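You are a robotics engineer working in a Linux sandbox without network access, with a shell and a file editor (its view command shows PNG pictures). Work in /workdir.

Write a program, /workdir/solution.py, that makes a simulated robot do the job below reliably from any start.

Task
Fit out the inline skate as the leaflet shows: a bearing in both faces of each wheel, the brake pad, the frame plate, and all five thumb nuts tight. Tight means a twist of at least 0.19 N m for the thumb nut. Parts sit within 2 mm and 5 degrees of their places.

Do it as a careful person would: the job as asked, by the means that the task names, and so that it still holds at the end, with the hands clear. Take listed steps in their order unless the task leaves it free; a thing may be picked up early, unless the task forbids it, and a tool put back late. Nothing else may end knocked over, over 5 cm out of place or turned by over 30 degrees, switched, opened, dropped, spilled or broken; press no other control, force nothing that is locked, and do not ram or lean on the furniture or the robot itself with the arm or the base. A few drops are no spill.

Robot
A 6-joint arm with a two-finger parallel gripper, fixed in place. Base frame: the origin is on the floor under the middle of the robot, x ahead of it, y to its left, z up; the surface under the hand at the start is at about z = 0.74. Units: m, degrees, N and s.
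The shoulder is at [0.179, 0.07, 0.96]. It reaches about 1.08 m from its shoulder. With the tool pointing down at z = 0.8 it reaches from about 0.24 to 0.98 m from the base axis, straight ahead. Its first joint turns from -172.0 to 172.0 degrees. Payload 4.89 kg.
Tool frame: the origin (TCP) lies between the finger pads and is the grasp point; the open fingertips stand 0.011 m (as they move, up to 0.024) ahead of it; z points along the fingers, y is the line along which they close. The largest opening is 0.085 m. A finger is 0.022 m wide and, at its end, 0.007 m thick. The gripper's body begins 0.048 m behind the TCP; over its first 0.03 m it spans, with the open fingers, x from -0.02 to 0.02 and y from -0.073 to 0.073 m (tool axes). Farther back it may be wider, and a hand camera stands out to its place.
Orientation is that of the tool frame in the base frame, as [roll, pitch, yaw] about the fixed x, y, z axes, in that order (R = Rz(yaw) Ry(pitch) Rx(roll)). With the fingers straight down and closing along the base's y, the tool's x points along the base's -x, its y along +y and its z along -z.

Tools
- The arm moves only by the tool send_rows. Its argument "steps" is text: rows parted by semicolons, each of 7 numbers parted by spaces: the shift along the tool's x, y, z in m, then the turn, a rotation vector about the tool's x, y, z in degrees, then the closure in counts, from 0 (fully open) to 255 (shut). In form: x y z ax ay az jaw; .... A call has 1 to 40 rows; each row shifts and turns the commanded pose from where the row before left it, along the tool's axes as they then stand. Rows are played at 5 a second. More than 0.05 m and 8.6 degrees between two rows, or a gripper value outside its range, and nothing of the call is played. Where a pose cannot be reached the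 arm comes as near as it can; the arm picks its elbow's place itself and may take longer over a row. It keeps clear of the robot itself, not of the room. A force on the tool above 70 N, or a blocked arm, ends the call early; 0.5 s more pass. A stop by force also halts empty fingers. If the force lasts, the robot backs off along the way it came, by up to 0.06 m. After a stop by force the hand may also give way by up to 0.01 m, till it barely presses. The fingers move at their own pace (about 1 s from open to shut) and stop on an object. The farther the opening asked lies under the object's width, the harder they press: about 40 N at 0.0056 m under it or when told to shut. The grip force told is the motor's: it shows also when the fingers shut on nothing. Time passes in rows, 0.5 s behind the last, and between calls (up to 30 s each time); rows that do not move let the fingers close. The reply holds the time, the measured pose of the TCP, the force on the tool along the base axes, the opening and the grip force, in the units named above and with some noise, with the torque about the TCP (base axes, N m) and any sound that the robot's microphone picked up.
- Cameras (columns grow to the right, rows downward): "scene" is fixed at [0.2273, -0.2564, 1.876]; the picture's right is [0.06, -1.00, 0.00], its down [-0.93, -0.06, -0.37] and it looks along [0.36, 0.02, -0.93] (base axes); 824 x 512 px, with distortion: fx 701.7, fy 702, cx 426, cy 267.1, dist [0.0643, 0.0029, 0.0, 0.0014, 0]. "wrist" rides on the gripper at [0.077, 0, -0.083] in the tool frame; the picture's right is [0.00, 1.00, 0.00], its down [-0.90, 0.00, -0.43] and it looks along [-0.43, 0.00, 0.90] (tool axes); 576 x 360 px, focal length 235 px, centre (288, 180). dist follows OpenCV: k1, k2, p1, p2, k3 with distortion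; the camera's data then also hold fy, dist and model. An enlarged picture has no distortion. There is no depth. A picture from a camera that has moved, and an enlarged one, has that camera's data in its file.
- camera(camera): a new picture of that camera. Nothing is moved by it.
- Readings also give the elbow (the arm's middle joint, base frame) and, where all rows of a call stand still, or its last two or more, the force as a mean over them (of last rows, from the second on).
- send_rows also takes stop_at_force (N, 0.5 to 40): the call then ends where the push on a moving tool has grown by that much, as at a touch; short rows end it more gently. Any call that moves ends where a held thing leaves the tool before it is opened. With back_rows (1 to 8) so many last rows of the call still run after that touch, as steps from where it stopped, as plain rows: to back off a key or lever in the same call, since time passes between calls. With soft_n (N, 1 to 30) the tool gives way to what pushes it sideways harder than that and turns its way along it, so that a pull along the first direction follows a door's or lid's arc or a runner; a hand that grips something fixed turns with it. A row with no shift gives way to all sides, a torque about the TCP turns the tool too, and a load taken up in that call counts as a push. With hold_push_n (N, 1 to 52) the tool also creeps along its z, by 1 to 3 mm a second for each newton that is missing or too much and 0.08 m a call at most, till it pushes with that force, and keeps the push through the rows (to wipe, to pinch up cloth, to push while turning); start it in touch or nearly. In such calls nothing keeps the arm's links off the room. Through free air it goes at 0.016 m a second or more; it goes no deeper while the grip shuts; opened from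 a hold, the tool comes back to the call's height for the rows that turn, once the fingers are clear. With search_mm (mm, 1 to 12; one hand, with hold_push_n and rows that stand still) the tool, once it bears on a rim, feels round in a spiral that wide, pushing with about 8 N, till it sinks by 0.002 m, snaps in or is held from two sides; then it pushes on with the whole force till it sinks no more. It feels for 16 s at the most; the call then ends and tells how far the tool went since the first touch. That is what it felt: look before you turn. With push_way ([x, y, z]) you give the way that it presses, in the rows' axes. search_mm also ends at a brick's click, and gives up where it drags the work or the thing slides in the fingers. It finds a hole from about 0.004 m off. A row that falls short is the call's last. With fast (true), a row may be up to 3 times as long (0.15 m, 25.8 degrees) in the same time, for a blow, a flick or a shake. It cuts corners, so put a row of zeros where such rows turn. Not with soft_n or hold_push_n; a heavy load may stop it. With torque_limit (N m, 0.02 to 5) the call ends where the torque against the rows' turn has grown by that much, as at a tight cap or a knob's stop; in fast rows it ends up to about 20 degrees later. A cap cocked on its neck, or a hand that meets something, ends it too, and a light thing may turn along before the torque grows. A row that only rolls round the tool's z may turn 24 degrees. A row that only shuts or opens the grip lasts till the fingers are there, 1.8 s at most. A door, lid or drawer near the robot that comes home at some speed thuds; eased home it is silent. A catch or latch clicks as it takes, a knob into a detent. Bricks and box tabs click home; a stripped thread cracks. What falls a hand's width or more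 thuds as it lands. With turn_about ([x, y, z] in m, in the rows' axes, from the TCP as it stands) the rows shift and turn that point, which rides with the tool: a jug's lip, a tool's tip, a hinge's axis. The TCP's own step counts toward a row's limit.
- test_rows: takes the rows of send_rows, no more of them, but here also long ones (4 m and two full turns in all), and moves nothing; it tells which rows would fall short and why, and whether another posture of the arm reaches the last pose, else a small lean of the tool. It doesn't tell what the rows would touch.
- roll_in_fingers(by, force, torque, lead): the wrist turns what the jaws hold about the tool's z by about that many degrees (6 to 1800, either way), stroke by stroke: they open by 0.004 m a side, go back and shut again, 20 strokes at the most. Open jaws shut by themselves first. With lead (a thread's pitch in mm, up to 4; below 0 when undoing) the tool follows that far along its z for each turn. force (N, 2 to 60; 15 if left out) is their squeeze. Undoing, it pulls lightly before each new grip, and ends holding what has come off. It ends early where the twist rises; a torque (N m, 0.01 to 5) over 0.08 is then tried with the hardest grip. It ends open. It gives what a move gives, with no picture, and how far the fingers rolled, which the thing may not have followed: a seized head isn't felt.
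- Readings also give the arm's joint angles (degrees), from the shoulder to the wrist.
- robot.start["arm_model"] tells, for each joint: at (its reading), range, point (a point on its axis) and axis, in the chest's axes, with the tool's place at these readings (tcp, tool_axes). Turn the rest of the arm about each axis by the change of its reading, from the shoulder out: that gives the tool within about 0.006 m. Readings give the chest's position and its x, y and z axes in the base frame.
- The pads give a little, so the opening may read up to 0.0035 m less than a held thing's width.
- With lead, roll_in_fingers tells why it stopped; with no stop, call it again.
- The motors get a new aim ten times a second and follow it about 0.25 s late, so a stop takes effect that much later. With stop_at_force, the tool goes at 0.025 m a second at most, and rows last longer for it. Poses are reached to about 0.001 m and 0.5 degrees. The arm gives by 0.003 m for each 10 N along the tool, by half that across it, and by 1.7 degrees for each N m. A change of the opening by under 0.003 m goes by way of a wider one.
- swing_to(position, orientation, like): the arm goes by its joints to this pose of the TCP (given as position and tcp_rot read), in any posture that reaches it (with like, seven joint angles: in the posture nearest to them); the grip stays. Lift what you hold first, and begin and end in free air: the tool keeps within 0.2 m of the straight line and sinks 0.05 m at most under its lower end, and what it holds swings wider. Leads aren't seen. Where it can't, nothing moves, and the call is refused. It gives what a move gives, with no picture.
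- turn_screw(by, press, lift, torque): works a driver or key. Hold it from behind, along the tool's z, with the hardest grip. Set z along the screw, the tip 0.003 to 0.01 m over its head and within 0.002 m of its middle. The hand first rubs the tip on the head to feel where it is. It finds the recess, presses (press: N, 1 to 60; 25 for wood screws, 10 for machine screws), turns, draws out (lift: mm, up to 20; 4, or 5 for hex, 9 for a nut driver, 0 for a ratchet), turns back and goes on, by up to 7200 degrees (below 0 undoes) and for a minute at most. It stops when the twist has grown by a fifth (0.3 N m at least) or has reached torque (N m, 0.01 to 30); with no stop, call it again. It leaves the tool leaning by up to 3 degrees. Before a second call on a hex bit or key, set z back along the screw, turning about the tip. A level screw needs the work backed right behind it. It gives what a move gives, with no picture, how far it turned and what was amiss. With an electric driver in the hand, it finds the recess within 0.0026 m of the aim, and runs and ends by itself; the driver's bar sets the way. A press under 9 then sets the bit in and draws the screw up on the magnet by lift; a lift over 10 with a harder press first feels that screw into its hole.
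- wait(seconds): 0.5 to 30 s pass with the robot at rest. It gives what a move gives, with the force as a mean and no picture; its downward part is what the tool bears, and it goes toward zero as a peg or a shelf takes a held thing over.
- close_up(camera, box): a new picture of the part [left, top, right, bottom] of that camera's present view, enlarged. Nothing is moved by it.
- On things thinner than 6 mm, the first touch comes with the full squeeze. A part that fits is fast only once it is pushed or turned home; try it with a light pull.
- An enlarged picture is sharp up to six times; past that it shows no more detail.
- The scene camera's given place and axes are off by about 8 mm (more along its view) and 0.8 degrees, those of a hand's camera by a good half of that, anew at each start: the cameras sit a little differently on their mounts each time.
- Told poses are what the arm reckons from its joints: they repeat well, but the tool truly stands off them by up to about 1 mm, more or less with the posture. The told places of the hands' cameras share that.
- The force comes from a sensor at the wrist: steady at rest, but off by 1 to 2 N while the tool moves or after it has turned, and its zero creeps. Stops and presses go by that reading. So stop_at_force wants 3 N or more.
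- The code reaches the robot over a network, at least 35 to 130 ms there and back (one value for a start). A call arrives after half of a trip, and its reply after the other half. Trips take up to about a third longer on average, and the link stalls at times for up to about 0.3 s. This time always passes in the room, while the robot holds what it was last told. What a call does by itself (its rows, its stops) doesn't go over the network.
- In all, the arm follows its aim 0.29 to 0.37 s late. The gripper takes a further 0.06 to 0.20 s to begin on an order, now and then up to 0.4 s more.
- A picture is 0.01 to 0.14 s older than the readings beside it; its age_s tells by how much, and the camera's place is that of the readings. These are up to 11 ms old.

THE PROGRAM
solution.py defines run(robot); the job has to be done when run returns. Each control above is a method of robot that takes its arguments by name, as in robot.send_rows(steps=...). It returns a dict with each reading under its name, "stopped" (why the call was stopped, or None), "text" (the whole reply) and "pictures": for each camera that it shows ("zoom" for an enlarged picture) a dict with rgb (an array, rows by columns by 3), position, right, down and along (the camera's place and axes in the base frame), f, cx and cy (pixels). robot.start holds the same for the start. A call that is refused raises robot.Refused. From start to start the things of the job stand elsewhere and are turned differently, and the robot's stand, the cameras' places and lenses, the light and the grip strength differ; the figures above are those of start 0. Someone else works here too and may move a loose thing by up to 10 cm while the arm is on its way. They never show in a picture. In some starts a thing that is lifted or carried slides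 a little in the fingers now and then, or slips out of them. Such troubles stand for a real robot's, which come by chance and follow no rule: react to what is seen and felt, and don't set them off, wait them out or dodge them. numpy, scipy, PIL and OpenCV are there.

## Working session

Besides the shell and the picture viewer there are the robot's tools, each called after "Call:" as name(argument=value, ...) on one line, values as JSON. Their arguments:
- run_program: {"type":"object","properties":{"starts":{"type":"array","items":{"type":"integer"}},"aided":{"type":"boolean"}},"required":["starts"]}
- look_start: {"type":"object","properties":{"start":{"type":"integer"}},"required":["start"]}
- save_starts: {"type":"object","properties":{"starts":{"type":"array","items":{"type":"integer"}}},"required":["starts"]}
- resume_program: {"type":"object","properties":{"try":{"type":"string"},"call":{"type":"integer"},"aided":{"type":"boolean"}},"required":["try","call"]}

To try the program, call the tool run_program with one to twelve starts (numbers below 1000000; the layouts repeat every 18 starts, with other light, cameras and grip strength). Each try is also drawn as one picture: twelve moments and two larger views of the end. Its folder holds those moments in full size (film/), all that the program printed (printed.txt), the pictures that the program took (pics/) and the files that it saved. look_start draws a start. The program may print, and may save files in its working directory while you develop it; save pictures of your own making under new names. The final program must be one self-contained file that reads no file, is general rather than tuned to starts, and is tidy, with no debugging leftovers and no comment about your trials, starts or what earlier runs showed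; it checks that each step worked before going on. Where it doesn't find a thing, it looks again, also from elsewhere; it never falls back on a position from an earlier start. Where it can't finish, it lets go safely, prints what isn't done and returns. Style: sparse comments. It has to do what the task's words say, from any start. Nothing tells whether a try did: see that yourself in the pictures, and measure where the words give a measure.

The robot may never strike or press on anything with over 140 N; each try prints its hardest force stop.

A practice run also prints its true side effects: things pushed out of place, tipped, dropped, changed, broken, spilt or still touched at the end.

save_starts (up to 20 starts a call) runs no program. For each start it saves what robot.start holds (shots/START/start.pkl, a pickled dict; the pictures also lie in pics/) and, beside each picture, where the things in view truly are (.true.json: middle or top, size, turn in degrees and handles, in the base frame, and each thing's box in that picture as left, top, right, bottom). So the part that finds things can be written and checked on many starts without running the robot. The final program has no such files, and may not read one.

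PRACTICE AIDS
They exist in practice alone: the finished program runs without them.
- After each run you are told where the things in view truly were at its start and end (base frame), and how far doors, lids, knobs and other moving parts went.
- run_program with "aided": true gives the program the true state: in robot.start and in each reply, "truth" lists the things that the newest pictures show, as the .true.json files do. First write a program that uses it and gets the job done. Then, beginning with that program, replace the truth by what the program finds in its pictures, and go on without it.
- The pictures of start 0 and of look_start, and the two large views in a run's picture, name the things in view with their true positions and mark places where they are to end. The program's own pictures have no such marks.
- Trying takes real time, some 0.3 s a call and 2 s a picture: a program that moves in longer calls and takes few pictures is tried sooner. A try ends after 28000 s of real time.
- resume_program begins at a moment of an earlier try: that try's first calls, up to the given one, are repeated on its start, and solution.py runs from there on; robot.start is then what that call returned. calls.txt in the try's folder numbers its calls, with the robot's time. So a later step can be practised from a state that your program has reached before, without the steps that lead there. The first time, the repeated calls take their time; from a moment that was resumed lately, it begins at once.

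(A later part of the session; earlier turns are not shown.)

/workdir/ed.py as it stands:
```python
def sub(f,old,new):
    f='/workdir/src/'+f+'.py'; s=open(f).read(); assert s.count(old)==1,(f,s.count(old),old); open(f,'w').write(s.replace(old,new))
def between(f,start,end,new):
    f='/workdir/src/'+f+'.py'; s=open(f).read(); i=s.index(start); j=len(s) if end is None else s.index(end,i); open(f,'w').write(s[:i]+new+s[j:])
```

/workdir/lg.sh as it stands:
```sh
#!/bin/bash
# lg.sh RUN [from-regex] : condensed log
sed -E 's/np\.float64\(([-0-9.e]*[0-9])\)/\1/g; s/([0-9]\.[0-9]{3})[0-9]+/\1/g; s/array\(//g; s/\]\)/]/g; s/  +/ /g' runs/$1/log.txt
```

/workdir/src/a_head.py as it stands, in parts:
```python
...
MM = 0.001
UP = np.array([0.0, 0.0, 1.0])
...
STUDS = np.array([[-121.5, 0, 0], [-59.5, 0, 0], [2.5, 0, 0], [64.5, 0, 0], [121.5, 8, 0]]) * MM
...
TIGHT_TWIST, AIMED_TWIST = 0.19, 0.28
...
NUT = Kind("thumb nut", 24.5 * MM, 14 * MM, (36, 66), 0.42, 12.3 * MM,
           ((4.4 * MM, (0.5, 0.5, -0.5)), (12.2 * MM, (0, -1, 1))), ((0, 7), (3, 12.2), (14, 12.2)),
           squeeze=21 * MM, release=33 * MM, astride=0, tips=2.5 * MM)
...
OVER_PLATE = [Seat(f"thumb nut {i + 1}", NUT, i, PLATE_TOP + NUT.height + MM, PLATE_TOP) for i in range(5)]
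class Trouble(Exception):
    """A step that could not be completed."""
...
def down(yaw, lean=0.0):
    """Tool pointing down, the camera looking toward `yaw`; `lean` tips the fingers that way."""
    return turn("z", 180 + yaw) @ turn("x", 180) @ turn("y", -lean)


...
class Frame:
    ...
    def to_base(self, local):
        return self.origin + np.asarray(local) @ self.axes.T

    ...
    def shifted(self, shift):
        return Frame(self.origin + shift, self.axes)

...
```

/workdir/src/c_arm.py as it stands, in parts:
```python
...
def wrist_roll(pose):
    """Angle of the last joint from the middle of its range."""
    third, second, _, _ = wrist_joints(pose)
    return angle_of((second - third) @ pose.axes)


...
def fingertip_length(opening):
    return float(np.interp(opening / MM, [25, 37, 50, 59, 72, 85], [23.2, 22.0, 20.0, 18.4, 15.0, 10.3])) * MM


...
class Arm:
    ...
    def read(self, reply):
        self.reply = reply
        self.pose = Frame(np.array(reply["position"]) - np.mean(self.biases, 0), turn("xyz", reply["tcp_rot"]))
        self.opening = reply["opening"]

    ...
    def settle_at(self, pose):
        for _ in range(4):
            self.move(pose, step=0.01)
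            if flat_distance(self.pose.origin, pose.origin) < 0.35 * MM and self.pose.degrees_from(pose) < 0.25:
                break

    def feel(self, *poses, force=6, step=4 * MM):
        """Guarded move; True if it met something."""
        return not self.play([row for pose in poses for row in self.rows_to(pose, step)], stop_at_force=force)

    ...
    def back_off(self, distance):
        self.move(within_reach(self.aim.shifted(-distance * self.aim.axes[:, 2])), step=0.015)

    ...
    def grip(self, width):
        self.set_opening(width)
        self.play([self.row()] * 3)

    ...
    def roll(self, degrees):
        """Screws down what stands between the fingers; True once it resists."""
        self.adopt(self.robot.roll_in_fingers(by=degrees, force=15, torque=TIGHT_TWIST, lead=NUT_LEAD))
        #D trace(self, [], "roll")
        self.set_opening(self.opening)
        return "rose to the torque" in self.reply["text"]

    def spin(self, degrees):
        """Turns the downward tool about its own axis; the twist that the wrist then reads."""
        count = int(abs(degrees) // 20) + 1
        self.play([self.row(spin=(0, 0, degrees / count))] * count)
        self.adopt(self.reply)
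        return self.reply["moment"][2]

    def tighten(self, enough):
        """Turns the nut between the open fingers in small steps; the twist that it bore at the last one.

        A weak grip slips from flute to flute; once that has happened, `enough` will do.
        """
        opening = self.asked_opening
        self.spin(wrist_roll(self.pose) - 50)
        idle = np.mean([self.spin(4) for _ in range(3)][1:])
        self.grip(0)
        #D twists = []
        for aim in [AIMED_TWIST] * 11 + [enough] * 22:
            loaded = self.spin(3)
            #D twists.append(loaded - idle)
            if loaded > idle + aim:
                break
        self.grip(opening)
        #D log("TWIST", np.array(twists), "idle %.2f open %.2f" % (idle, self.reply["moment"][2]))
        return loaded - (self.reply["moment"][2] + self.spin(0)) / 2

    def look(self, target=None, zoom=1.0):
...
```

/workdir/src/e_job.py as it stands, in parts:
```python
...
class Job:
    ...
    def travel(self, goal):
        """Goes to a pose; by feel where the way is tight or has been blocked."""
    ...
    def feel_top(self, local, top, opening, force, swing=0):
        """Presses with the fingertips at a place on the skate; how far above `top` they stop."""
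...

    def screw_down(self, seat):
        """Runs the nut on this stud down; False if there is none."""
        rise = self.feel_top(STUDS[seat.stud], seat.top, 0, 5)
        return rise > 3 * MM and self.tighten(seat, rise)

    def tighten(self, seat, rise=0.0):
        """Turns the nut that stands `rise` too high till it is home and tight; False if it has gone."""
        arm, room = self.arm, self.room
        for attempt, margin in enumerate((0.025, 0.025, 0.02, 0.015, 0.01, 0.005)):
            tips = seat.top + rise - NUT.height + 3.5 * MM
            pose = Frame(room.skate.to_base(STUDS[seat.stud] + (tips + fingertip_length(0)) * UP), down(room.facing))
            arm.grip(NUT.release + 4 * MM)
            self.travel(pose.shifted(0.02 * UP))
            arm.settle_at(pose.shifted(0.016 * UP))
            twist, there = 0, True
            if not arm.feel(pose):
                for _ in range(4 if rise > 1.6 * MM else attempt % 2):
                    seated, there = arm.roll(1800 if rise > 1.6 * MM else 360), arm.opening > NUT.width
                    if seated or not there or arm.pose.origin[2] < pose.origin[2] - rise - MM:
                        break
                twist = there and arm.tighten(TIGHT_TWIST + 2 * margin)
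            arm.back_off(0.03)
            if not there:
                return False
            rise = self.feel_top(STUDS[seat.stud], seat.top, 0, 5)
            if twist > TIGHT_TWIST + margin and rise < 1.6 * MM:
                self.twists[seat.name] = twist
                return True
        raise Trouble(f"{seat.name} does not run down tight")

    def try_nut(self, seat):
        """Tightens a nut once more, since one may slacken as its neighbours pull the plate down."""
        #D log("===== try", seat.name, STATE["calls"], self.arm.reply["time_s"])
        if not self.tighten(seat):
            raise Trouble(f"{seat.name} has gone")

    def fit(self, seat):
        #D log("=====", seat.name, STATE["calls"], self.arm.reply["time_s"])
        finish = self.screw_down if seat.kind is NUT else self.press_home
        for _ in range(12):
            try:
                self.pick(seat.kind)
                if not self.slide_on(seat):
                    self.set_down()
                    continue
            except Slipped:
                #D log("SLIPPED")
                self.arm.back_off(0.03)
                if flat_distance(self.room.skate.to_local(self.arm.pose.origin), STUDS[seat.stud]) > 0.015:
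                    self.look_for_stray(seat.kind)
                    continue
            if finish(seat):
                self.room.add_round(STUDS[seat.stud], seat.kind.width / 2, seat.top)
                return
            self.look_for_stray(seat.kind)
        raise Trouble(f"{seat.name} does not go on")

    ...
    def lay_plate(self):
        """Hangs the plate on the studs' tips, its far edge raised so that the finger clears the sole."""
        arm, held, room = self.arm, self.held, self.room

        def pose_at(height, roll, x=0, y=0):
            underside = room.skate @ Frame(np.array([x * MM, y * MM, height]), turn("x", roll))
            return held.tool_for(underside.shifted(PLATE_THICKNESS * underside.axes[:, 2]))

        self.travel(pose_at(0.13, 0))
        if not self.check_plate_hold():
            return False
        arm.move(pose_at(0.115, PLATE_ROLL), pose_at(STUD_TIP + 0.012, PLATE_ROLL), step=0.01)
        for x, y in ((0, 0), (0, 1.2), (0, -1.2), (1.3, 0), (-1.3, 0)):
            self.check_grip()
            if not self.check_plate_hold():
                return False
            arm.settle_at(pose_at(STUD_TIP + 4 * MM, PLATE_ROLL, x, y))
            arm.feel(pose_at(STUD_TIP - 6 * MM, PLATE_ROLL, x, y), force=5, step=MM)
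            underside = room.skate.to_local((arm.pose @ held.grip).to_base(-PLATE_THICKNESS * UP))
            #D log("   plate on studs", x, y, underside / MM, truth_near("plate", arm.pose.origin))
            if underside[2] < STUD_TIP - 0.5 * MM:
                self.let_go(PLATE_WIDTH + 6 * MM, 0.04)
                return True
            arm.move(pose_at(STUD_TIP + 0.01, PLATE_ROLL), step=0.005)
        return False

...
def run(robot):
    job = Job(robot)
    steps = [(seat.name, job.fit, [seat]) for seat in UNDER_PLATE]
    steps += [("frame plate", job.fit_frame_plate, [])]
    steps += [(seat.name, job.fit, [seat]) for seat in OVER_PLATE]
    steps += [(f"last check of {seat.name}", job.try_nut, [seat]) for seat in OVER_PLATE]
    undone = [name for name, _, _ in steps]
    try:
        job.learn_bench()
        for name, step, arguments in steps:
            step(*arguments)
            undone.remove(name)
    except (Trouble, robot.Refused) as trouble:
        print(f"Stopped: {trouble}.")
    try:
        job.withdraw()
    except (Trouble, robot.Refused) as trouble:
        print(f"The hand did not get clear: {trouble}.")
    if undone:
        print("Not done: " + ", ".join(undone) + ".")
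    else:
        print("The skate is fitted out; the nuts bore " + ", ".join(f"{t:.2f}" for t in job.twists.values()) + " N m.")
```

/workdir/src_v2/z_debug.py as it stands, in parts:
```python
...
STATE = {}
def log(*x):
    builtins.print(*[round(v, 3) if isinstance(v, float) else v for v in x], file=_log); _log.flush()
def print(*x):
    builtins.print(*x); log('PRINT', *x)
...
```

```bash
cd /workdir && cat src/d_room.py
```

```text
class Room:
    """What stands fixed round the skate, and the poses and ways that keep clear of it."""

    def __init__(self, skate):
        self.skate = skate
        self.bare, self.elbow_room = np.zeros((0, 3)), np.zeros(0)
        self.solids = [(*low, *high, 0) for low, high in FIXTURES]     # boxes, widened in plan by a radius
        for stud in STUDS:
            self.add_round(stud, STUD_RADIUS, STUD_TIP)
        self.place_leaflet(-0.42, 0.1)

    def add_round(self, centre, radius, top):
        self.solids.append((*centre, *at_height(centre, top), radius))

    def add_plate(self):
        corner = np.array([PLATE_LENGTH / 2, PLATE_WIDTH / 2, 0])
        self.solids.append((*([0, PLATE_MIDDLE, 0] - corner), *([0, PLATE_MIDDLE, PLATE_TOP] + corner), 0))

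    def place_leaflet(self, left, right):
        self.leaflet = left, right
        self.leaflet_slices = [(left, LEAFLET_FOOT + LEAFLET_SLOPE * z, z, right, 0.9, z + 0.011, 0)
                               for z in np.arange(0, LEAFLET_HEIGHT, 0.011)]

    @property
    def table(self):
        return self.skate.origin[2]

    @property
    def facing(self):
        return self.skate.yaw + 90

    def measure_leaflet(self, view):
        """Finds the white leaflet's side edges against the blue partition."""
        x, z = np.meshgrid(np.arange(-0.5, 0.2, 2 * MM), np.linspace(0.17, 0.25, 9))
        rgb = view.sample(self.skate.to_base(np.stack([x, LEAFLET_FOOT + LEAFLET_SLOPE * z, z], -1)))
        warmth = np.nan_to_num(np.median(rgb[..., 0] / (rgb[..., 2] + 1), 0))
        white = warmth > np.mean(np.percentile(warmth, [15, 70]))
        left = x[0, np.convolve(white, np.ones(round(LEAFLET_WIDTH / (2 * MM))), "valid").argmax()]
        self.place_leaflet(left - 4 * MM, left + LEAFLET_WIDTH + 4 * MM)
        #D log("leaflet", self.leaflet, white.sum() * 2, np.percentile(warmth, [15, 70]))

    def measure_bare_table(self, views):
        """Notes where within easy reach there is room to put something down."""
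        step = 0.01
        points = grid(self.skate.origin, 0.6, step)
        rgb = np.array([view.sample(points) for view in views])
        shade = rgb.mean(-1)
        bare = (~warm(rgb) & (shade > 0.5 * np.nanmedian(shade))).sum(0) > 0.5 * np.isfinite(shade).sum(0)
        bare &= self.on_table(points) & (self.distance(points.reshape(-1, 3)).reshape(bare.shape) > 0.01)
        handy = bare & (flat_distance(points, FIRST_AXIS) < 0.87)
        self.bare, self.elbow_room = points[handy], ndimage.distance_transform_edt(bare)[handy] * step

    def on_table(self, points):
        local = self.skate.to_local(points)[..., :2]
        return ((local > TABLE_CORNERS[0]) & (local < TABLE_CORNERS[1])).all(-1)

    def may_be_loose(self, view, spot):
        """False for what is seen off the table, printed on the leaflet or sitting on a stud."""
        view, (x, y, z) = view.within(self.skate), self.skate.to_local(spot)
        sight = view.origin + np.linspace(0, 1, 200)[:, None] * ([x, y, z] - view.origin)
        behind = sight[sight[:, 1] > LEAFLET_FOOT + LEAFLET_SLOPE * sight[:, 2] - 0.01]
        printed = len(behind) and self.leaflet[0] - 0.01 < behind[0, 0] < self.leaflet[1] + 0.01
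        over_frame = sight[(sight[:, 2] > FRAME_TOP) & (sight[:, 2] < STUD_TIP + 0.01)]
        on_stud = (flat_distance(over_frame[:, None], STUDS) < 0.012).any()
        return self.on_table(spot) and not printed and not on_stud

    def distance(self, points):
        solids = np.array(self.solids + self.leaflet_slices)
        local = self.skate.to_local(points)[:, None]
        outside = np.maximum(solids[:, :3] - local, local - solids[:, 3:6])
        beside = np.linalg.norm(np.maximum(outside[..., :2], 0), axis=-1) + np.minimum(outside[..., :2].max(-1), 0)
        gaps = np.stack([beside - solids[:, 6], outside[..., 2]], -1)
        return (np.linalg.norm(np.maximum(gaps, 0), axis=-1) + np.minimum(gaps.max(-1), 0)).min(1)

    def clearance(self, pose, hand):
        """Least gap between the room and the arm, the hand or its load."""
        body = body_balls(pose)
        balls = np.r_[hand.balls(pose), body]
        return min((self.distance(balls[:, :3]) - balls[:, 3]).min(),
                   (body[:, 2] - body[:, 3]).min() - self.table - WHEEL.height)

    def clutter_gap(self, pose, hand, clutter):
        """Least gap to `clutter`, which marks in plan where things as tall as a wheel lie."""
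        if not len(clutter):
            return np.inf
        balls = hand.balls(pose)
        above = np.maximum(balls[:, 2] - self.table - WHEEL.height, 0)
        return (np.hypot(flat_distance(balls[:, None, :3], clutter).min(1), above) - balls[:, 3]).min()

    def best(self, options, pose_of, cost_of, hand, clutter=(), enough=0.012):
        """The option whose pose is reached with ease and leaves most room; costs count as lost room."""
        choice, worth = None, -np.inf
        for cost, option in sorted(((cost_of(*option), option) for option in options), key=lambda entry: entry[0]):
            if enough - cost <= worth:
                break
            pose = pose_of(*option)
            span = stretch(pose)
            if span > FULL_STRETCH or abs(wrist_roll(pose)) > 165:
                continue
            clear = self.clearance(pose, hand)
            room = min(clear, self.clutter_gap(pose, hand, clutter), enough)
            value = room - cost - 1.5 * max(span - EASY_STRETCH, 0)
            if clear > -2.5 * MM and value > worth:
                choice, worth = option, value
        if choice is None:
            #D log("NOTE out of reach")
            raise OutOfReach("it is out of reach")
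        #D log("   best", np.array([o for o in choice if np.ndim(o) == 0]), "worth %.1f clear %.1f stretch %.3f roll %.0f" % (worth / MM, min(self.clearance(pose_of(*choice), hand), self.clutter_gap(pose_of(*choice), hand, clutter)) / MM, stretch(pose_of(*choice)), wrist_roll(pose_of(*choice))))
        return choice

    def vantage(self, target, height, yaw, least_slant=6):
        """A pose that looks at `target` as steeply as reach and room allow."""
        def pose_of(swing, slant, rise):
            return viewpoint(target, yaw + swing, height + rise, slant, max(slant - 12, 0))

        def cost_of(swing, slant, rise):
            return (0.2 * slant + 0.03 * abs(swing)) * MM + 0.08 * rise

        options = [(swing, slant, rise) for swing in range(-60, 61, 20) for slant in range(least_slant, 55, 4)
                   for rise in (0, 0.05, 0.12)]
        return pose_of(*self.best(options, pose_of, cost_of, Hand(MAX_OPENING), enough=0.025))

    def in_clear(self, pose):
        """The pose, raised and drawn to the front as far as is needed to keep clear."""
        while self.clearance(within_reach(pose), Hand(0.06)) < 0.02 and pose.origin[2] < self.table + 0.5:
            pose = pose.shifted(0.01 * (UP - self.skate.axes[:, 1]))
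        return within_reach(pose)

    def raised(self, pose, hand, height):
        balls = hand.balls(pose)
        return within_reach(pose.shifted(max(self.table + height - (balls[:, 2] - balls[:, 3]).min(), 0) * UP))

    def in_lane(self, pose, hand):
        """The pose, drawn to the strip of table in front of the skate."""
        balls = hand.balls(pose)
        low = balls[balls[:, 2] < balls[:, 2].min() + 0.03]
        beyond = min((self.skate.to_local(low[:, :3])[:, 1] + low[:, 3]).max(), self.skate.to_local(pose.origin)[1] + 0.03)
        return within_reach(pose.shifted(-max(beyond - LANE_EDGE, 0) * self.skate.axes[:, 1]))

    def route(self, start, goal, hand):
        """Poses that lead to `goal`, and the least gap on the way.

        Loads go low along the table's front, where a part that slips out falls least and is easy to get.
        """
        ends = [(end.origin, self.clearance(end, hand)) for end in (start, goal)]
        tried = []
        for route in self.routes(start, goal, hand):
            poses = [pose for a, b in zip([start] + route, route) for pose in poses_between(a, b, 0.015)]
            if max(map(stretch, poses)) > max(stretch(start), stretch(goal), EASY_STRETCH + 5 * MM) + MM:
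                route = poses = [*map(within_reach, poses), goal]
            gaps = np.array([self.clearance(pose, hand) for pose in poses])
            wanted = [min(0.014, *(gap + 0.2 * np.linalg.norm(pose.origin - end) for end, gap in ends)) for pose in poses]
            tried.append(((wanted - gaps).max(), route, gaps.min()))
            if tried[-1][0] < 2 * MM:
                break
        #D len(tried) > 1 and log("   route", len(tried), "short %.1f gap %.1f" % (min(t[0] for t in tried) / MM, min(tried, key=lambda t: t[0])[2] / MM), "load" if hand.load is not None else "")
        return min(tried, key=lambda entry: entry[0])[1:]

    def routes(self, start, goal, hand):
        empty = hand.load is None
        if empty:
            yield [goal]
        for retreat in (0, 0.07, 0.14):
            leave, arrive = (within_reach(end.shifted(-retreat * (end.tilt < 170) * end.axes[:, 2])) for end in (start, goal))
            for height in CARRY_HEIGHTS:
                first, last = self.raised(leave, hand, height), self.raised(arrive, hand, height)
                near = flat_distance(first.origin, last.origin) < 0.2 and abs(first.origin[2] - last.origin[2]) < 0.03
                if empty or near:
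                    yield [leave, first, last, arrive, goal]
                into, before = self.in_lane(first, hand), self.in_lane(last, hand)
                below = self.raised(Frame(at_height(before.origin, self.table), before.axes), hand, height)
                yield [leave, first, into, before if empty else below, before, last, arrive, goal]
```

```bash
cd /workdir && for r in $(ls runs | grep -E "^0(2[0-9]|3[0-9])_"); do [ -f runs/$r/log.txt ] && ./lg.sh $r | grep -E "on stud brake" | sed "s/^/$r /"; done | cut -c1-120; for r in $(ls runs | grep -E "^0(2[0-9]|3[0-9])_"); do [ -f runs/$r/log.txt ] && ./lg.sh $r | grep -E "plate on studs" | sed "s/^/$r /"; done | cut -c1-70
```

```text
020_start20  on stud brake pad 0 0 depth 1.8 [-0.06 -0.15 85.7 ]
020_start20  on stud brake pad 0 0 depth 1.7 [ 0.09 0.25 85.8 ]
020_start20  on stud brake pad 0 1 depth 30.7 [-0.34 -0.83 56.81]
020_start21  on stud brake pad 0 0 depth 2.1 [-0. -0.24 85.39]
020_start22  on stud brake pad 0 0 depth 18.4 [ 0.29 -0.5 69.1 ]
020_start53  on stud brake pad 0 0 depth 37.2 [ 0.22 -0.19 50.3 ]
025_start53  on stud brake pad 0 0 depth 38.1 [-0.01 -0.11 49.4 ]
029_start23  on stud brake pad 0 0 depth 18.6 [-0.35 -0.45 68.9 ]
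029_start24  on stud brake pad 0 0 depth 1.9 [ 0.25 -0.06 85.6 ]
029_start24  on stud brake pad 0 0 depth 1.6 [-0.27 0.41 85.9 ]
029_start24  on stud brake pad 0 1 depth 37.3 [-0.54 -0.42 50.2 ]
029_start26  on stud brake pad 0 0 depth 1.7 [ 0.17 -0.15 85.8 ]
029_start26  on stud brake pad 0 0 depth 2.4 [ 0.09 -0.41 85.1 ]
031_start27  on stud brake pad 0 0 depth 1.7 [ 0.14 -0.24 85.8 ]
031_start27  on stud brake pad 0 0 depth 1.6 [-0.19 -0.01 85.9 ]
031_start27  on stud brake pad 0 1 depth 2.6 [-0.01 -1.15 84.9 ]
031_start28  on stud brake pad 0 0 depth 2.4 [ 0.14 -0.62 85.1 ]
031_start29  on stud brake pad 0 0 depth 37.9 [ 0.36 -0.3 49.6 ]
031_start30  on stud brake pad 0 0 depth 37.3 [ 0.1 -0.6 50.2]
031_start31  on stud brake pad 0 0 depth 1.2 [ 0.51 0.5 86.29]
031_start31  on stud brake pad 0 0 depth 18.8 [ 0.22 -0.65 68.69]
031_start33  on stud brake pad 0 0 depth 2.4 [ 0.55 -1.01 85.1 ]
031_start34  on stud brake pad 0 0 depth 1.8 [ 0.04 -0.12 85.7 ]
031_start34  on stud brake pad 0 0 depth 1.6 [ 0.5 -0.24 85.9 ]
031_start34  on stud brake pad 0 1 depth 37.0 [-0.08 -0.67 50.5 ]
031_start40  on stud brake pad 0 0 depth 2.0 [-0.29 -0.48 85.5 ]
031_start40  on stud brake pad 0 0 depth 1.8 [-0.28 0.23 85.7 ]
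031_start40  on stud brake pad 0 1 depth 2.3 [-0.63 -0.46 85.2 ]
020_start20  plate on studs 0 0 [ 0.26 0.42 83.93] ([0.609, -0.108, 0.
020_start21  plate on studs 0 0 [ 0.13 0.11 83.09] ([0.559, -0.158, 0.
020_start22  plate on studs 0 0 [ 0.34 -0.03 82.57] ([0.71, -0.108, 0.
020_start53  plate on studs 0 0 [-0.05 -0.38 83.02] ([0.602, -0.259, 0
025_start53  plate on studs 0 0 [ 0.45 -0.38 82.49] ([0.602, -0.26, 0.
029_start23  plate on studs 0 0 [-0.13 -0.16 82.52] ([0.659, -0.258, 0
029_start24  plate on studs 0 0 [ 0.27 -0.06 83.23] ([0.461, -0.26, 0.
029_start26  plate on studs 0 0 [-0. 0.33 88.63] ([0.61, -0.157, 0.836
029_start26  plate on studs 0 1.2 [ 0.56 1.16 89.92] ([0.611, -0.158, 
029_start26  plate on studs 0 -1.2 [ 0.3 -1.94 84.48] ([0.608, -0.157,
031_start27  plate on studs 0 0 [ 0.09 -0.06 83.82] ([0.659, -0.108, 0
031_start28  plate on studs 0 0 [ 0.07 0.05 83.31] ([0.709, -0.107, 0.
031_start29  plate on studs 0 0 [ 0.49 -0.04 82.96] ([0.602, -0.33, 0.
031_start30  plate on studs 0 0 [ 0.2 0.06 88.24] ([0.66, -0.307, 0.83
031_start30  plate on studs 0 1.2 [-0.18 0.61 89.31] ([0.66, -0.307, 0
031_start30  plate on studs 0 -1.2 [ 0.23 -1.02 84.02] ([0.659, -0.308
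031_start31  plate on studs 0 0 [ 0.56 0.39 82.28] ([0.609, -0.158, 0.
031_start33  plate on studs 0 0 [ 0.4 -0.19 83.01] ([0.609, -0.307, 0.
031_start34  plate on studs 0 0 [ 0.02 0.12 87.56] ([0.71, -0.208, 0.8
031_start34  plate on studs 0 1.2 [-0.15 1.2 89.57] ([0.711, -0.207, 0
031_start34  plate on studs 0 -1.2 [ 0.18 -0.57 82.96] ([0.709, -0.208
031_start40  plate on studs 0 0 [ 0.16 0.34 82.14] ([0.709, -0.108, 0.
```

```bash
cd /workdir && cat src/b_view.py
```

```text
def mounted(mount):
    return Frame(mount[:3], Rotation.from_rotvec(mount[3:]).as_matrix())


class View:
    """A wrist picture with its camera. `mount` corrects the told place and axes."""

    def __init__(self, picture, mount):
        self.rgb = np.asarray(picture["rgb"], np.float32)
        u, _, v = np.linalg.svd(np.stack([picture[k] for k in ("right", "down", "along")], 1))
        self.told = Frame(np.array(picture["position"], float), u @ v)
        self.f = picture["f"]
        self.middle = np.array([picture["cx"], picture["cy"]])
        self.set_mount(mount)

    def set_camera(self, camera):
        self.origin, self.axes = camera.origin, camera.axes

    def set_mount(self, mount):
        self.set_camera(self.told @ mounted(mount))

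    def within(self, frame):
        """The same picture, with places counted in `frame`."""
        view = copy.copy(self)
        view.set_camera(frame.inverse() @ Frame(self.origin, self.axes))
        return view

    def project(self, points):
        d = (np.asarray(points) - self.origin) @ self.axes
        return self.middle + self.f * d[..., :2] / np.maximum(d[..., 2:], 1e-6)

    def on_plane(self, pixels, z):
        xy = (np.asarray(pixels, float) - self.middle) / self.f
        ray = np.concatenate([xy, np.ones_like(xy[..., :1])], -1) @ self.axes.T
        return self.origin + ray * (z - self.origin[2]) / ray[..., 2:]

    def in_line(self, point, z):
        """The place at height z that is seen in line with `point`."""
        return self.origin + (point - self.origin) * (z - self.origin[2]) / (point[2] - self.origin[2])

    def sample(self, points):
        """Colours at a 2-D array of points, NaN outside the picture."""
        pixels = np.clip(self.project(points), -1e4, 1e4).astype(np.float32)
        return cv2.remap(self.rgb, pixels, None, cv2.INTER_LINEAR,
                         borderMode=cv2.BORDER_CONSTANT, borderValue=(np.nan,) * 4)


def grid(centre, half, step):
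    ticks = np.arange(-round(half / step), round(half / step) + 1) * step
    return centre + ticks[:, None, None] * heading(0) + ticks[None, :, None] * heading(90)


def coloured(rgb, hues, saturation):
    hue, sat, value = np.moveaxis(cv2.cvtColor(np.nan_to_num(rgb) / 255, cv2.COLOR_RGB2HSV), -1, 0)
    return ((hue - hues[0]) % 360 <= (hues[1] - hues[0]) % 360) & (sat > saturation) & (value > 0.08)


def looks_like(rgb, kind):
    if kind is NUT:
        return coloured(rgb, kind.hues, 0.6) | (coloured(rgb, (42, 70), 0.2) & (rgb[..., 0] > 170))
    return coloured(rgb, kind.hues, kind.saturation)


def warm(rgb):
    """Wood, brass, paint and tyres are warm in colour; the bare table is not."""
    return rgb[..., 0] > 1.12 * rgb[..., 2] + 2


def blobs(mask, points):
    labels, _ = ndimage.label(mask)
    return [points[box][labels[box] == i + 1] for i, box in enumerate(ndimage.find_objects(labels))]


def spots(view, kind, centre, half, step):
    """Places round `centre` where the picture shows a patch or ring of the kind's colour and size."""
    points = grid(centre, half, step)
    mask = ndimage.binary_fill_holes(ndimage.binary_closing(looks_like(view.sample(points), kind), iterations=2))
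    found = []
    for blob in blobs(ndimage.binary_opening(mask, iterations=1 if kind is WHEEL else 2), points):
        outline = cv2.convexHull(blob[:, :2].astype(np.float32))
        area, (middle, extent) = cv2.contourArea(outline), cv2.minEnclosingCircle(outline)
        radius = np.sqrt(area / np.pi) + step / 2
        if 0.65 < radius / kind.colour_radius < 1.65 and extent < 1.5 * radius and len(blob) * step ** 2 > 0.3 * area:
            found.append(at_height(middle, centre[2]))
    return found


def red_bars(view, z, half=0.6):
    """Red rectangles of the plate's size at height z, as level frames at their middles."""
    points = grid(view.on_plane(view.middle, z), half, 2 * MM)
    red = ndimage.binary_fill_holes(ndimage.binary_closing(coloured(view.sample(points), RED, 0.45), iterations=2))
    bars = []
    for blob in blobs(ndimage.binary_opening(red, iterations=3), points):
        middle, (length, width), yaw = cv2.minAreaRect(blob[:, :2].astype(np.float32))
        if length < width:
            length, width, yaw = width, length, yaw + 90
        if 0.25 < length < 0.3 and 0.04 < width < 0.065 and len(blob) * (2 * MM) ** 2 > 0.8 * length * width:
            bars.append(Frame(at_height(middle, z), turn("z", yaw)))
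    return bars


def both_ways(bar):
    """The two frames on the row of holes or studs that a red bar may have."""
    return [Frame(bar.origin - PLATE_MIDDLE * axes[:, 1], axes) for axes in (bar.axes, bar.axes @ turn("z", 180))]


def skate_in(view):
    """The skate's frame: a red bar with the black boot along one side."""
    beside = np.stack(np.meshgrid(np.linspace(-0.08, 0.08, 9), np.linspace(0.05, 0.08, 5), [0.0]), -1)[:, :, 0]
    for bar in red_bars(view, TABLE + FRAME_TOP):
        frames = both_ways(bar)
        shades = [np.median(view.sample(frame.to_base(beside))) for frame in frames]
        if np.isfinite(shades).all() and min(shades) < 0.55 * max(shades):
            frame = frames[int(np.argmin(shades))]
            return Frame(at_height(frame.origin, TABLE), frame.axes)
    return None


def edge_offsets(view, channel, points, outward, window):
    """Where `channel` rises most steeply along `outward` from each point, and how steeply."""
    ticks = np.linspace(-window, window, 41)
    values = view.sample(points[:, None] + outward[:, None] * ticks[None, :, None]) @ channel
    slope = np.gradient(ndimage.gaussian_filter1d(values, 2, axis=1, mode="nearest"), axis=1)
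    slope = np.nan_to_num(slope) * np.isfinite(slope).all(1, keepdims=True)
    peak = slope.max(1)
    near = abs(ticks - ticks[slope.argmax(1)][:, None]) < 0.5 * window
    weight = np.clip(slope - 0.5 * peak[:, None], 0, None) * near
    return (weight @ ticks) / (weight.sum(1) + 1e-9), peak


def robust_solve(design, values, used):
    weights = used * 1.0
    for _ in range(8):
        solution = np.linalg.lstsq(design * weights[:, None], values * weights, rcond=None)[0]
        misfit = values - design @ solution
        spread = 1.5 * np.median(abs(misfit[used])) + 1e-6
        weights = used / (1 + (misfit / (2.5 * spread)) ** 2)
    return solution, spread


@dataclass
class Circle:
    centre: np.ndarray
    scale: float    # seen size over true size
    squash: float   # how much longer it looks along the line of sight than across
    spread: float


def fit_circle(view, centre, edges, oval=False, window=1.5 * MM):
    """Refines concentric level circles."""
    centre = np.array(centre, float)
    true_radii = np.array([radius for radius, _ in edges])
    radii, squash = true_radii.copy(), 0.0
    angles = np.arange(0, 360, 5.0)
    outward = heading(angles)
    lengthwise = np.cos(np.radians(angles - angle_of(centre - view.origin))) ** 2 * oval
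    for _ in range(4):
        design, values, used = [], [], []
        for i, (_, channel) in enumerate(edges):
            rim = centre + (radii[i] * (1 + squash * lengthwise))[:, None] * outward
            offset, peak = edge_offsets(view, np.array(channel), rim, outward, window)
            own = np.tile(np.eye(len(edges))[i], (len(angles), 1))
            design.append(np.c_[outward[:, :2], radii[i] * lengthwise, own])
            values.append(offset)
            used.append(peak > max(0.25 * np.median(peak), 0.3))
        used = np.concatenate(used)
        if used.mean() < 0.65:
            return None
        solution, spread = robust_solve(np.vstack(design), np.concatenate(values), used)
        centre[:2] += solution[:2]
        squash += solution[2]
        radii += solution[3:]
    if spread > 0.45 * MM or abs(radii / true_radii - 1).max() > 0.2:
        return None
    return Circle(centre, radii.sum() / true_radii.sum(), squash, spread)


def match_circle(view, centre, edges, reach, step=0.4 * MM):
    """The place within `reach` of `centre` that looks most like these circles, and how much."""
    size = max(radius for radius, _ in edges) + 2 * MM
    distance = np.linalg.norm(grid(np.zeros(3), size, step), axis=-1)
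    points = grid(centre, size + reach, step)
    rgb = view.sample(points)
    if not np.isfinite(rgb).any():
        return centre, -np.inf
    rgb = np.where(np.isfinite(rgb), rgb, np.nanmean(rgb, (0, 1)))
    score = 0
    for radius, channel in edges:
        kernel = (distance - radius) * np.exp(-((distance - radius) / (0.9 * MM)) ** 2)
        kernel = np.where(kernel > 0, kernel / kernel[kernel > 0].sum(), kernel / -kernel[kernel < 0].sum())
        score += cv2.matchTemplate((rgb @ channel).astype(np.float32), kernel.astype(np.float32), cv2.TM_CCORR)
    best = np.array(np.unravel_index(score.argmax(), score.shape)) + len(distance) // 2
    return points[tuple(best)], float(score.max())


def find_circle(view, guesses, edges, reach, oval=False):
    """The level circles that show best within `reach` of one of the guesses."""
    matches = [match_circle(view, guess, edges, reach) for guess in guesses]
    return fit_circle(view, max(matches, key=lambda match: match[1])[0], edges, oval)


def by_size(view, circle):
    """Where the circle is if its seen size tells its distance."""
    return view.origin + (circle.centre - view.origin) / circle.scale


def shows_boss(view, centre):
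    """Whether the nut whose knob's top is at `centre` has its narrow boss up: the right face is plain."""
    face = centre + heading(np.arange(0, 360, 5.0))[:, None] * np.arange(5.8, 9.8, 0.2)[None, :, None] * MM
    shade = ndimage.gaussian_filter(np.log(view.sample(face)[..., :2].mean(-1) + 5), 1, mode=("wrap", "nearest"))
    return np.percentile(np.ptp(shade, axis=1), 75) > 0.2


def find_face(view, kind, guesses, reach, oval=False):
    """The circles of a part that lies level and the right way up."""
    circle = find_circle(view, guesses, kind.edges, reach, oval)
    return None if circle and kind is NUT and shows_boss(view, circle.centre) else circle


def patches(view, kind, distance):
    """Pixels of each patch that has the kind's colour, and its size at this distance."""
    size = view.f * kind.width / distance
    rgb = ndimage.gaussian_filter(view.rgb, (1, 1, 0))
    mask = looks_like(rgb, kind)
    if kind is NUT:     # its side mirrors the surroundings and is only a little yellower than they are
        yellow = rgb[..., :2].mean(-1) / (rgb[..., 2] + 2)
        close = ndimage.distance_transform_edt(~ndimage.binary_opening(mask, iterations=2)) < 0.4 * size
        behind = ndimage.maximum_filter(yellow * ~close, int(0.9 * size))
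        mask |= close & coloured(rgb, (38, 120), 0.1) & (yellow > 1.13 * behind)
    mask = ndimage.binary_opening(ndimage.binary_fill_holes(ndimage.binary_closing(mask, iterations=3)), iterations=2)
    pixels = np.stack(np.meshgrid(*map(np.arange, mask.shape[::-1])), -1)
    return [patch for patch in blobs(mask, pixels)
            if 0.5 * size < np.ptp(patch, axis=0).max() < 1.9 * size and len(patch) > 0.03 * size ** 2]


def tangent_planes(view, patch):
    """Outward normals of planes through the camera that touch the patch."""
    ways = heading(np.arange(0, 360, 10.0))[:, :2]
    normals = np.c_[ways, -((patch - view.middle) @ ways.T).max(0) / view.f]
    return normals / np.linalg.norm(normals, axis=1, keepdims=True) @ view.axes.T


def fit_solid(views, kind, guesses):
    """The frame of a part's underside, however it lies, from its outlines seen from several sides."""
    seen = [(view, patches(view, kind, np.linalg.norm(guesses[0] - view.origin))) for view in views]
    seen = [(view, found) for view, found in seen if found]
    if len(seen) < 2:
        return None
    misses = np.array([np.min([np.linalg.norm(view.project(guesses) - patch.mean(0), axis=1) for patch in found], 0)
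                       for view, found in seen])
    guess = guesses[misses.sum(0).argmin()]
    planes = [(view.origin, tangent_planes(view, min(found, key=lambda p: np.linalg.norm(p.mean(0) - view.project(guess)))))
              for view, found in seen]

    def frame_of(x):
        axes = turn("yz", x[3:5])
        return Frame(x[:3] * MM - kind.middle * axes[:, 2], axes)

    def misfit(x):
        part, gaps = frame_of(x), []
        axis = part.axes[:, 2]
        for origin, normals in planes:
            shape = kind
            if kind is BEARING:     # only the seal that faces the camera is coloured
                shape = replace(kind, profile=((kind.height / MM * (axis @ (origin - part.origin) > 0), 9.1),))
            gaps.append(normals @ (part.origin - origin) + shape.reach(axis, normals))
        return np.concatenate(gaps) / MM + x[5]

    starts = [(tilt, way) for tilt in (15, 70, 110, 165)[:4 if kind is NUT else 2] for way in (0, 90, 180, 270)]
    fit = min((least_squares(misfit, [*guess / MM, *start, 0], loss="soft_l1", f_scale=0.3, max_nfev=40) for start in starts),
              key=lambda fit: fit.cost)
    part, middle = frame_of(fit.x), fit.x[:3] * MM
    #D log("   solid", kind.name, len(seen), fit.x[:3], "tilt %.0f way %.0f margin %.2f misfit %.2f" % (part.tilt, angle_of(part.axes[:, 2]), fit.x[5], np.percentile(abs(fit.fun), 80)), truth_near(kind.name, middle))
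    if np.percentile(abs(fit.fun), 80) > 1.5 or abs(fit.x[5]) > 2.5:
        return None
    axes = part.axes
    if min(part.tilt, 180 - part.tilt) < 15:
        knob_top = middle + (kind.height - kind.middle) * UP
        axes = turn("x", 180 * (kind is NUT and np.mean([shows_boss(view, knob_top) for view in views]) > 0.5))
    elif part.tilt > 90 and kind is not NUT:
        axes = axes @ turn("x", 180)
    return Frame(middle - kind.middle * axes[:, 2], axes)


def plates_in(view, z):
    """Frames of the top faces of red bars that show the plate's end holes."""
    def holes(frame):
        return min(match_circle(view.within(frame), hole, HOLE_EDGES, 5 * MM)[1] for hole in STUDS[[0, 4]])

    return [frame for frame in (max(both_ways(bar), key=holes) for bar in red_bars(view, z)) if holes(frame) > 2]


def fit_plate(view, guess):
    """The frame of the plate's top face, from the holes seen near those of the frame `guess`."""
    plate = guess
    for shifts in ((-10, -5, 0, 5, 10), (0,)):
        local = view.within(plate)
        seen = [(hole, find_circle(local, [hole + [x * MM, 0, 0] for x in shifts], HOLE_EDGES, 4 * MM))
                for hole in STUDS[1:4]]
        if not all(circle for _, circle in seen):
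            return None
        centres = np.array([circle.centre for _, circle in seen])

        def moved(x):
            return mounted(np.insert(x, 3, 0))

        def misfit(x):
            return (local.on_plane(local.project(moved(x).to_base(STUDS[1:4])), 0) - centres)[:, :2].ravel() / MM

        fit = least_squares(misfit, np.zeros(5), x_scale=1e-3)
        #D log("   plate fit", fit.x[:3] / MM, np.degrees(fit.x[3:]), fit.fun, [round(c.scale, 3) for _, c in seen])
        if abs(fit.fun).max() > 0.6 or abs(fit.x[2]) > 0.02:
            return None
        plate = plate @ moved(fit.x)
    return plate


def bearings_in(views, z):
    """The bearings at height z, and a row for each sighting: view, bearing, distance by its size, pixel."""
    places, seen = [], []
    for i, view in enumerate(views):
        for spot in spots(view, BEARING, at_height(view.origin, z), 0.25, MM):
            circle = fit_circle(view, spot, BEARING.edges)
            if circle and abs(circle.scale - 1) < 0.1:
                near = [j for j, place in enumerate(places) if flat_distance(place, circle.centre) < 0.028]
                if not near:
                    places.append(circle.centre)
                distance = np.linalg.norm(by_size(view, circle) - view.origin)
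                seen.append((i, near[0] if near else len(places) - 1, distance, *view.project(circle.centre)))
    return np.array(places), np.array(seen)


def fit_mount(views, z):
    """The camera's true mounting, from bearings at height z seen from several sides."""
    def misfit(x):
        points = np.zeros((len(seen), 3))
        for i, view in enumerate(views):
            view.set_mount(x[:6])
            points[which_view == i] = view.on_plane(seen[which_view == i, 3:], z)
        distances = np.linalg.norm(points - np.array([view.origin for view in views])[which_view], axis=1)
        return np.c_[points[:, :2] - x[6:].reshape(-1, 2)[which_bearing], 0.4 * (distances - seen[:, 2])].ravel() / MM

    mount = np.zeros(6)
    for loss in ("soft_l1", "cauchy"):
        places, seen = bearings_in(views, z)
        if len(seen) < 20 or len(set(seen[:, 0])) < len(views) - 1:
            return None
        which_view, which_bearing = seen[:, :2].astype(int).T
        x = least_squares(misfit, np.r_[mount, places[:, :2].ravel()], loss=loss, f_scale=0.2, x_scale=1e-3).x
        mount, error = x[:6], np.percentile(abs(misfit(x)), 80)
        #D log("mount", len(seen), len(places), x[:3] / MM, np.degrees(x[3:6]), error, np.median(misfit(x)[2::3]) / 0.4)
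    return mount if error < 0.6 else None
```

```bash
cd /workdir && cat > t40.py <<'EOF'
import re, glob, numpy as np
S=np.array([[-121.5,0],[-59.5,0],[2.5,0],[64.5,0],[121.5,8]])
res=[]
for f in sorted(glob.glob('runs/0[23]*/log.txt')):
    t=open(f).read()
    t=re.sub(r'np\.float64\(([-0-9.e]*)\)',r'\1',t)
    m=re.search(r'^skate \[([^\]]*)\] (\S+)',t,re.M)
    if not m: continue
    o=np.array(m.group(1).split(),float); yaw=np.radians(float(m.group(2)))
    R=np.array([[np.cos(yaw),-np.sin(yaw)],[np.sin(yaw),np.cos(yaw)]])
    seen={}
    for mm in re.finditer(r'^stud (\d) Circle\(centre=array\(\[([^\]]*)\]\)',t,re.M):
        seen[int(mm.group(1))]=np.array(mm.group(2).replace(',',' ').split(),float)
    print(f,[l for l in t.split('\n') if l.startswith('stud')][-1][:200])
EOF
python3 t40.py | head -5; ./lg.sh 031_start27 | grep -E "^stud|^skate"; ./lg.sh 031_start27 | awk '/===== brake/{f=1} /===== plate/{f=0} f' | grep -E "in hand|held|on stud|settle|slide_on" | cut -c1-200
```

```text
runs/020_start20/log.txt stud 4 Circle(centre=array([ 0.61, -0.23,  0.79]), scale=0.9908162118024287, squash=0.0, spread=1.754796118792685e-05) [0.41 0.19 0.  ] 0.59
runs/020_start21/log.txt stud 4 Circle(centre=array([ 0.56, -0.28,  0.79]), scale=0.9972451042339154, squash=0.0, spread=1.7489100386269787e-05) [ 0.15 -0.22  0.  ] 0.993
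runs/020_start22/log.txt stud 4 Circle(centre=array([ 0.71, -0.23,  0.79]), scale=0.9904266907276444, squash=0.0, spread=1.9901322212078584e-05) [0.21 0.3  0.  ] 0.334
runs/020_start53/log.txt stud 4 Circle(centre=array([ 0.51, -0.34,  0.79]), scale=0.9962731406403605, squash=0.0, spread=1.9038219590927547e-05) [ 1.16 -0.25  0.  ] 0.623
runs/025_start20/log.txt stud 4 Circle(centre=array([ 0.61, -0.23,  0.79]), scale=0.9907926147090099, squash=0.0, spread=1.56694389182798e-05) [ 0.83 -0.82  0.  ] 0.797
stud 0 Circle(centre=[0.65, 0.01, 0.79], scale=0.998, squash=0.0, spread=2.428e-05) [-0.07 1.63 0. ] 2.217
stud 1 Circle(centre=[ 0.65, -0.05, 0.79], scale=1.000, squash=0.0, spread=2.332e-05) [-0.04 1.72 0. ] 0.298
stud 2 Circle(centre=[ 0.65, -0.11, 0.79], scale=1.000, squash=0.0, spread=2.521e-05) [-0.13 1.53 0. ] 0.802
stud 3 Circle(centre=[ 0.65, -0.17, 0.79], scale=0.998, squash=0.0, spread=1.999e-05) [0.17 1.55 0. ] 0.201
stud 4 Circle(centre=[ 0.66, -0.23, 0.79], scale=0.999, squash=0.0, spread=2.085e-05) [-0.07 1.65 0. ] 0.779
skate [ 649.61 -108.72 740.17] -89.98 0.19
 held [ 0.03 0. 27.88] tilt 0
 358 653.5 w742 travel/slide_on/fit 18 [ 658.5 -230.6 867.9] yaw 45 lag 0.6 F [0.7, -1.0, -0.5] op 0.036 20.5 
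 in hand brake pad ([ 0.45, 0.13, -0. ], [ 0.54, 0.12, -0.11], 0.019, 0.037)
 360 655.1 w744 settle_at/slide_on/fit 4 [ 658.8 -229.7 859.7] yaw 45 lag 0.8 F [0.5, -0.3, -0.1] op 0.036 20.5 
 361 657.2 w747 slide_on/fit 8 {'stop_at_force': 5} [ 658.4 -230.1 854.4] yaw 45 lag 5.4 F [0.2, -0.9, -0.2] op 0.036 20.8 ['stopped in row 8: force; ']
 on stud brake pad 0 0 depth 1.7 [ 0.14 -0.24 85.8 ]
 362 658.9 w749 slide_on/fit 5 [ 658.7 -230. 864. ] yaw 45 lag 0.5 F [0.5, -0.7, -0.5] op 0.036 20.3 
 in hand brake pad ([-0.14, 0.23, 0. ], [ 1.09, 0.17, -1.49], -0.007, 0.066)
 364 660.5 w751 settle_at/slide_on/fit 4 [ 659.1 -230.1 859. ] yaw 45 lag 0.5 F [-0.3, -0.2, -0.4] op 0.036 20.6 
 365 662.0 w753 settle_at/slide_on/fit 4 [ 659.1 -230.1 859.1] yaw 45 lag 0.5 F [0.2, -0.1, -0.6] op 0.036 20.3 
 366 663.6 w755 settle_at/slide_on/fit 4 [ 658.1 -230.9 859.2] yaw 45 lag 1.1 F [0.5, -0.4, -0.6] op 0.036 20.0 
 367 665.1 w756 settle_at/slide_on/fit 4 [ 659.4 -230. 859.1] yaw 45 lag 1.1 F [0.1, -0.2, -0.7] op 0.036 20.8 
 368 667.0 w758 slide_on/fit 7 {'stop_at_force': 5} [ 658.9 -230.1 854.5] yaw 45 lag 5.8 F [-0.3, 0.2, 0.8] op 0.036 20.7 ['stopped in row 7: force; ']
 on stud brake pad 0 0 depth 1.6 [-0.19 -0.01 85.9 ]
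 369 668.7 w760 slide_on/fit 5 [ 659. -230. 863.9] yaw 45 lag 0.6 F [-0.3, 0.5, -0.6] op 0.036 21.0 
 in hand brake pad ([ 0.28, -0.12, -0. ], [ 0.54, -0.13, -0.32], 0.016, 0.047)
 371 670.3 w763 settle_at/slide_on/fit 4 [ 657.4 -229.6 859. ] yaw 45 lag 1.0 F [-0.5, 0.3, -0.5] op 0.036 20.6 
 372 671.9 w765 settle_at/slide_on/fit 4 [ 658.8 -228.8 858.9] yaw 45 lag 1.0 F [-0.3, 0.2, -0.5] op 0.036 20.8 
 373 673.4 w766 settle_at/slide_on/fit 4 [ 657.8 -229.8 859.5] yaw 45 lag 0.9 F [-0.1, 0.7, -0.2] op 0.036 20.3 
 374 674.9 w768 settle_at/slide_on/fit 4 [ 658.1 -229. 858.6] yaw 45 lag 1.0 F [-0.2, 0.3, -0.2] op 0.036 20.7 
 375 676.9 w770 slide_on/fit 7 {'stop_at_force': 5} [ 657.8 -230. 853.5] yaw 45 lag 4.7 F [-0.6, -0.9, -0.5] op 0.036 20.9 ['stopped in row 7: force; ']
 on stud brake pad 0 1 depth 2.6 [-0.01 -1.15 84.9 ]
 376 678.5 w772 grip/let_go/slide_on/fit 3 [ 658. -228.9 853.6] yaw 45 lag 1.2 F [0.0, -0.2, -0.1] op 0.044 0.0 
 377 680.2 w773 back_off/let_go/slide_on/fit 5 [ 658.2 -229.1 880.7] yaw 45 lag 1.3 F [0.1, -0.1, -0.6] op 0.044 0.1 
```

```bash
cd /workdir && cp -r src src_v3 && cat > t41.py <<'EOF'
from ed import sub, between
sub('src/c_arm.py', '''        A weak grip slips from flute to flute; once that has happened, `enough` will do.
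        """
        opening = self.asked_opening
        self.spin(wrist_roll(self.pose) - 50)
        idle = np.mean([self.spin(4) for _ in range(3)][1:])
        self.grip(0)
        #D twists = []
        for aim in [AIMED_TWIST] * 11 + [enough] * 22:
            loaded = self.spin(3)
            #D twists.append(loaded - idle)
            if loaded > idle + aim:
                break
        self.grip(opening)
        #D log("TWIST", np.array(twists), "idle %.2f open %.2f" % (idle, self.reply["moment"][2]))
''', '''        A weak grip slips from flute to flute; once that has happened, `enough` will do.
        The sensor's zero changes with the wrist's angle, so it is first read along the whole stroke.
        """
        opening, marks = self.asked_opening, np.arange(99, -1, -11)
        self.spin(wrist_roll(self.pose) + 50)
        idle = np.polyfit(marks, [self.spin(-11) for _ in marks], 2)
        self.grip(0)
        #D twists = []
        for angle in range(3, 100, 3):
            loaded = self.spin(3)
            #D twists.append(loaded - np.polyval(idle, angle))
            if loaded - np.polyval(idle, angle) > (AIMED_TWIST if angle < 35 else enough):
                break
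        self.grip(opening)
        #D log("TWIST", np.array(twists), "idle", np.polyval(idle, [0, 50, 99]), "here %.2f open %.2f" % (np.polyval(idle, angle), self.reply["moment"][2]))
''')
between('src/e_job.py', '    def screw_down(self, seat):', '    def fit(self, seat):', '''    def screw_down(self, seat):
        """Runs the nut on this stud down; False if there is none."""
        rise = self.feel_top(STUDS[seat.stud], seat.top, 0, 5)
        return rise > 3 * MM and self.tighten(seat, rise) > 0

    def tighten(self, seat, rise=0.0):
        """Turns the nut that stands `rise` too high till it is home and tight; how many goes it took, 0 if it has gone."""
        arm, room = self.arm, self.room
        for go, margin in enumerate((0.025, 0.025, 0.02, 0.015, 0.01, 0.005), 1):
            tips = seat.top + rise - NUT.height + 3.5 * MM
            pose = Frame(room.skate.to_base(STUDS[seat.stud] + (tips + fingertip_length(0)) * UP), down(room.facing))
            arm.grip(NUT.release + 4 * MM)
            self.travel(pose.shifted(0.02 * UP))
            arm.settle_at(pose.shifted(0.016 * UP))
            twist, there = 0, True
            if not arm.feel(pose):
                for _ in range(4 if rise > 1.6 * MM else go % 2 == 0):
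                    seated, there = arm.roll(1800 if rise > 1.6 * MM else 360), arm.opening > NUT.width
                    if seated or not there or arm.pose.origin[2] < pose.origin[2] - rise - MM:
                        break
                twist = there and arm.tighten(TIGHT_TWIST + 2 * margin)
            self.twists[seat.name] = twist
            arm.back_off(0.03)
            if not there:
                return 0
            rise = self.feel_top(STUDS[seat.stud], seat.top, 0, 5)
            if twist > TIGHT_TWIST + margin and rise < 1.6 * MM:
                break
        if rise > 1.6 * MM:
            raise Trouble(f"{seat.name} does not run down")
        return go

    def check_nuts(self):
        """Tries the nuts again till none gives, since one may slacken as its neighbours pull the plate down."""
        for _ in range(3):
            #D log("===== check nuts", STATE["calls"], self.arm.reply["time_s"])
            if max([self.tighten(seat) for seat in OVER_PLATE]) <= 1:
                break
        slack = [name for name, twist in self.twists.items() if twist < TIGHT_TWIST]
        if slack:
            raise Trouble(" and ".join(slack) + " did not bear the twist")

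''')
sub('src/e_job.py', '''    steps += [(f"last check of {seat.name}", job.try_nut, [seat]) for seat in OVER_PLATE]
''', '''    steps += [("all nuts tight", job.check_nuts, [])]
''')
sub('src/e_job.py', "for x, y in ((0, 0), (0, 1.2), (0, -1.2), (1.3, 0), (-1.3, 0)):", "for x, y in ((0, 0), (0, -1), (0, 1), (0, -2), (1.3, -0.5), (-1.3, -0.5)):")
EOF
python3 t41.py && cat ed.py && sed -n '/def screw_down/,/def fit(self/p' src/e_job.py
```

```text
Traceback (most recent call last):
  File "/workdir/t41.py", line 2, in <module>
    sub('src/c_arm.py', '''        A weak grip slips from flute to flute; once that has happened, `enough` will do.
    ~~~^^^^^^^^^^^^^^^^^^^^^^^^^^^^^^^^^^^^^^^^^^^^^^^^^^^^^^^^^^^^^^^^^^^^^^^^^^^^^^^^^^^^^^^^^^^^^^^^^^^^^^^^^^^^
  File "/workdir/ed.py", line 2, in sub
    f='/workdir/src/'+f+'.py'; s=open(f).read(); assert s.count(old)==1,(f,s.count(old),old); open(f,'w').write(s.replace(old,new))
                                 ~~~~^^^
FileNotFoundError: [Errno 2] No such file or directory: '/workdir/src/src/c_arm.py.py'
```

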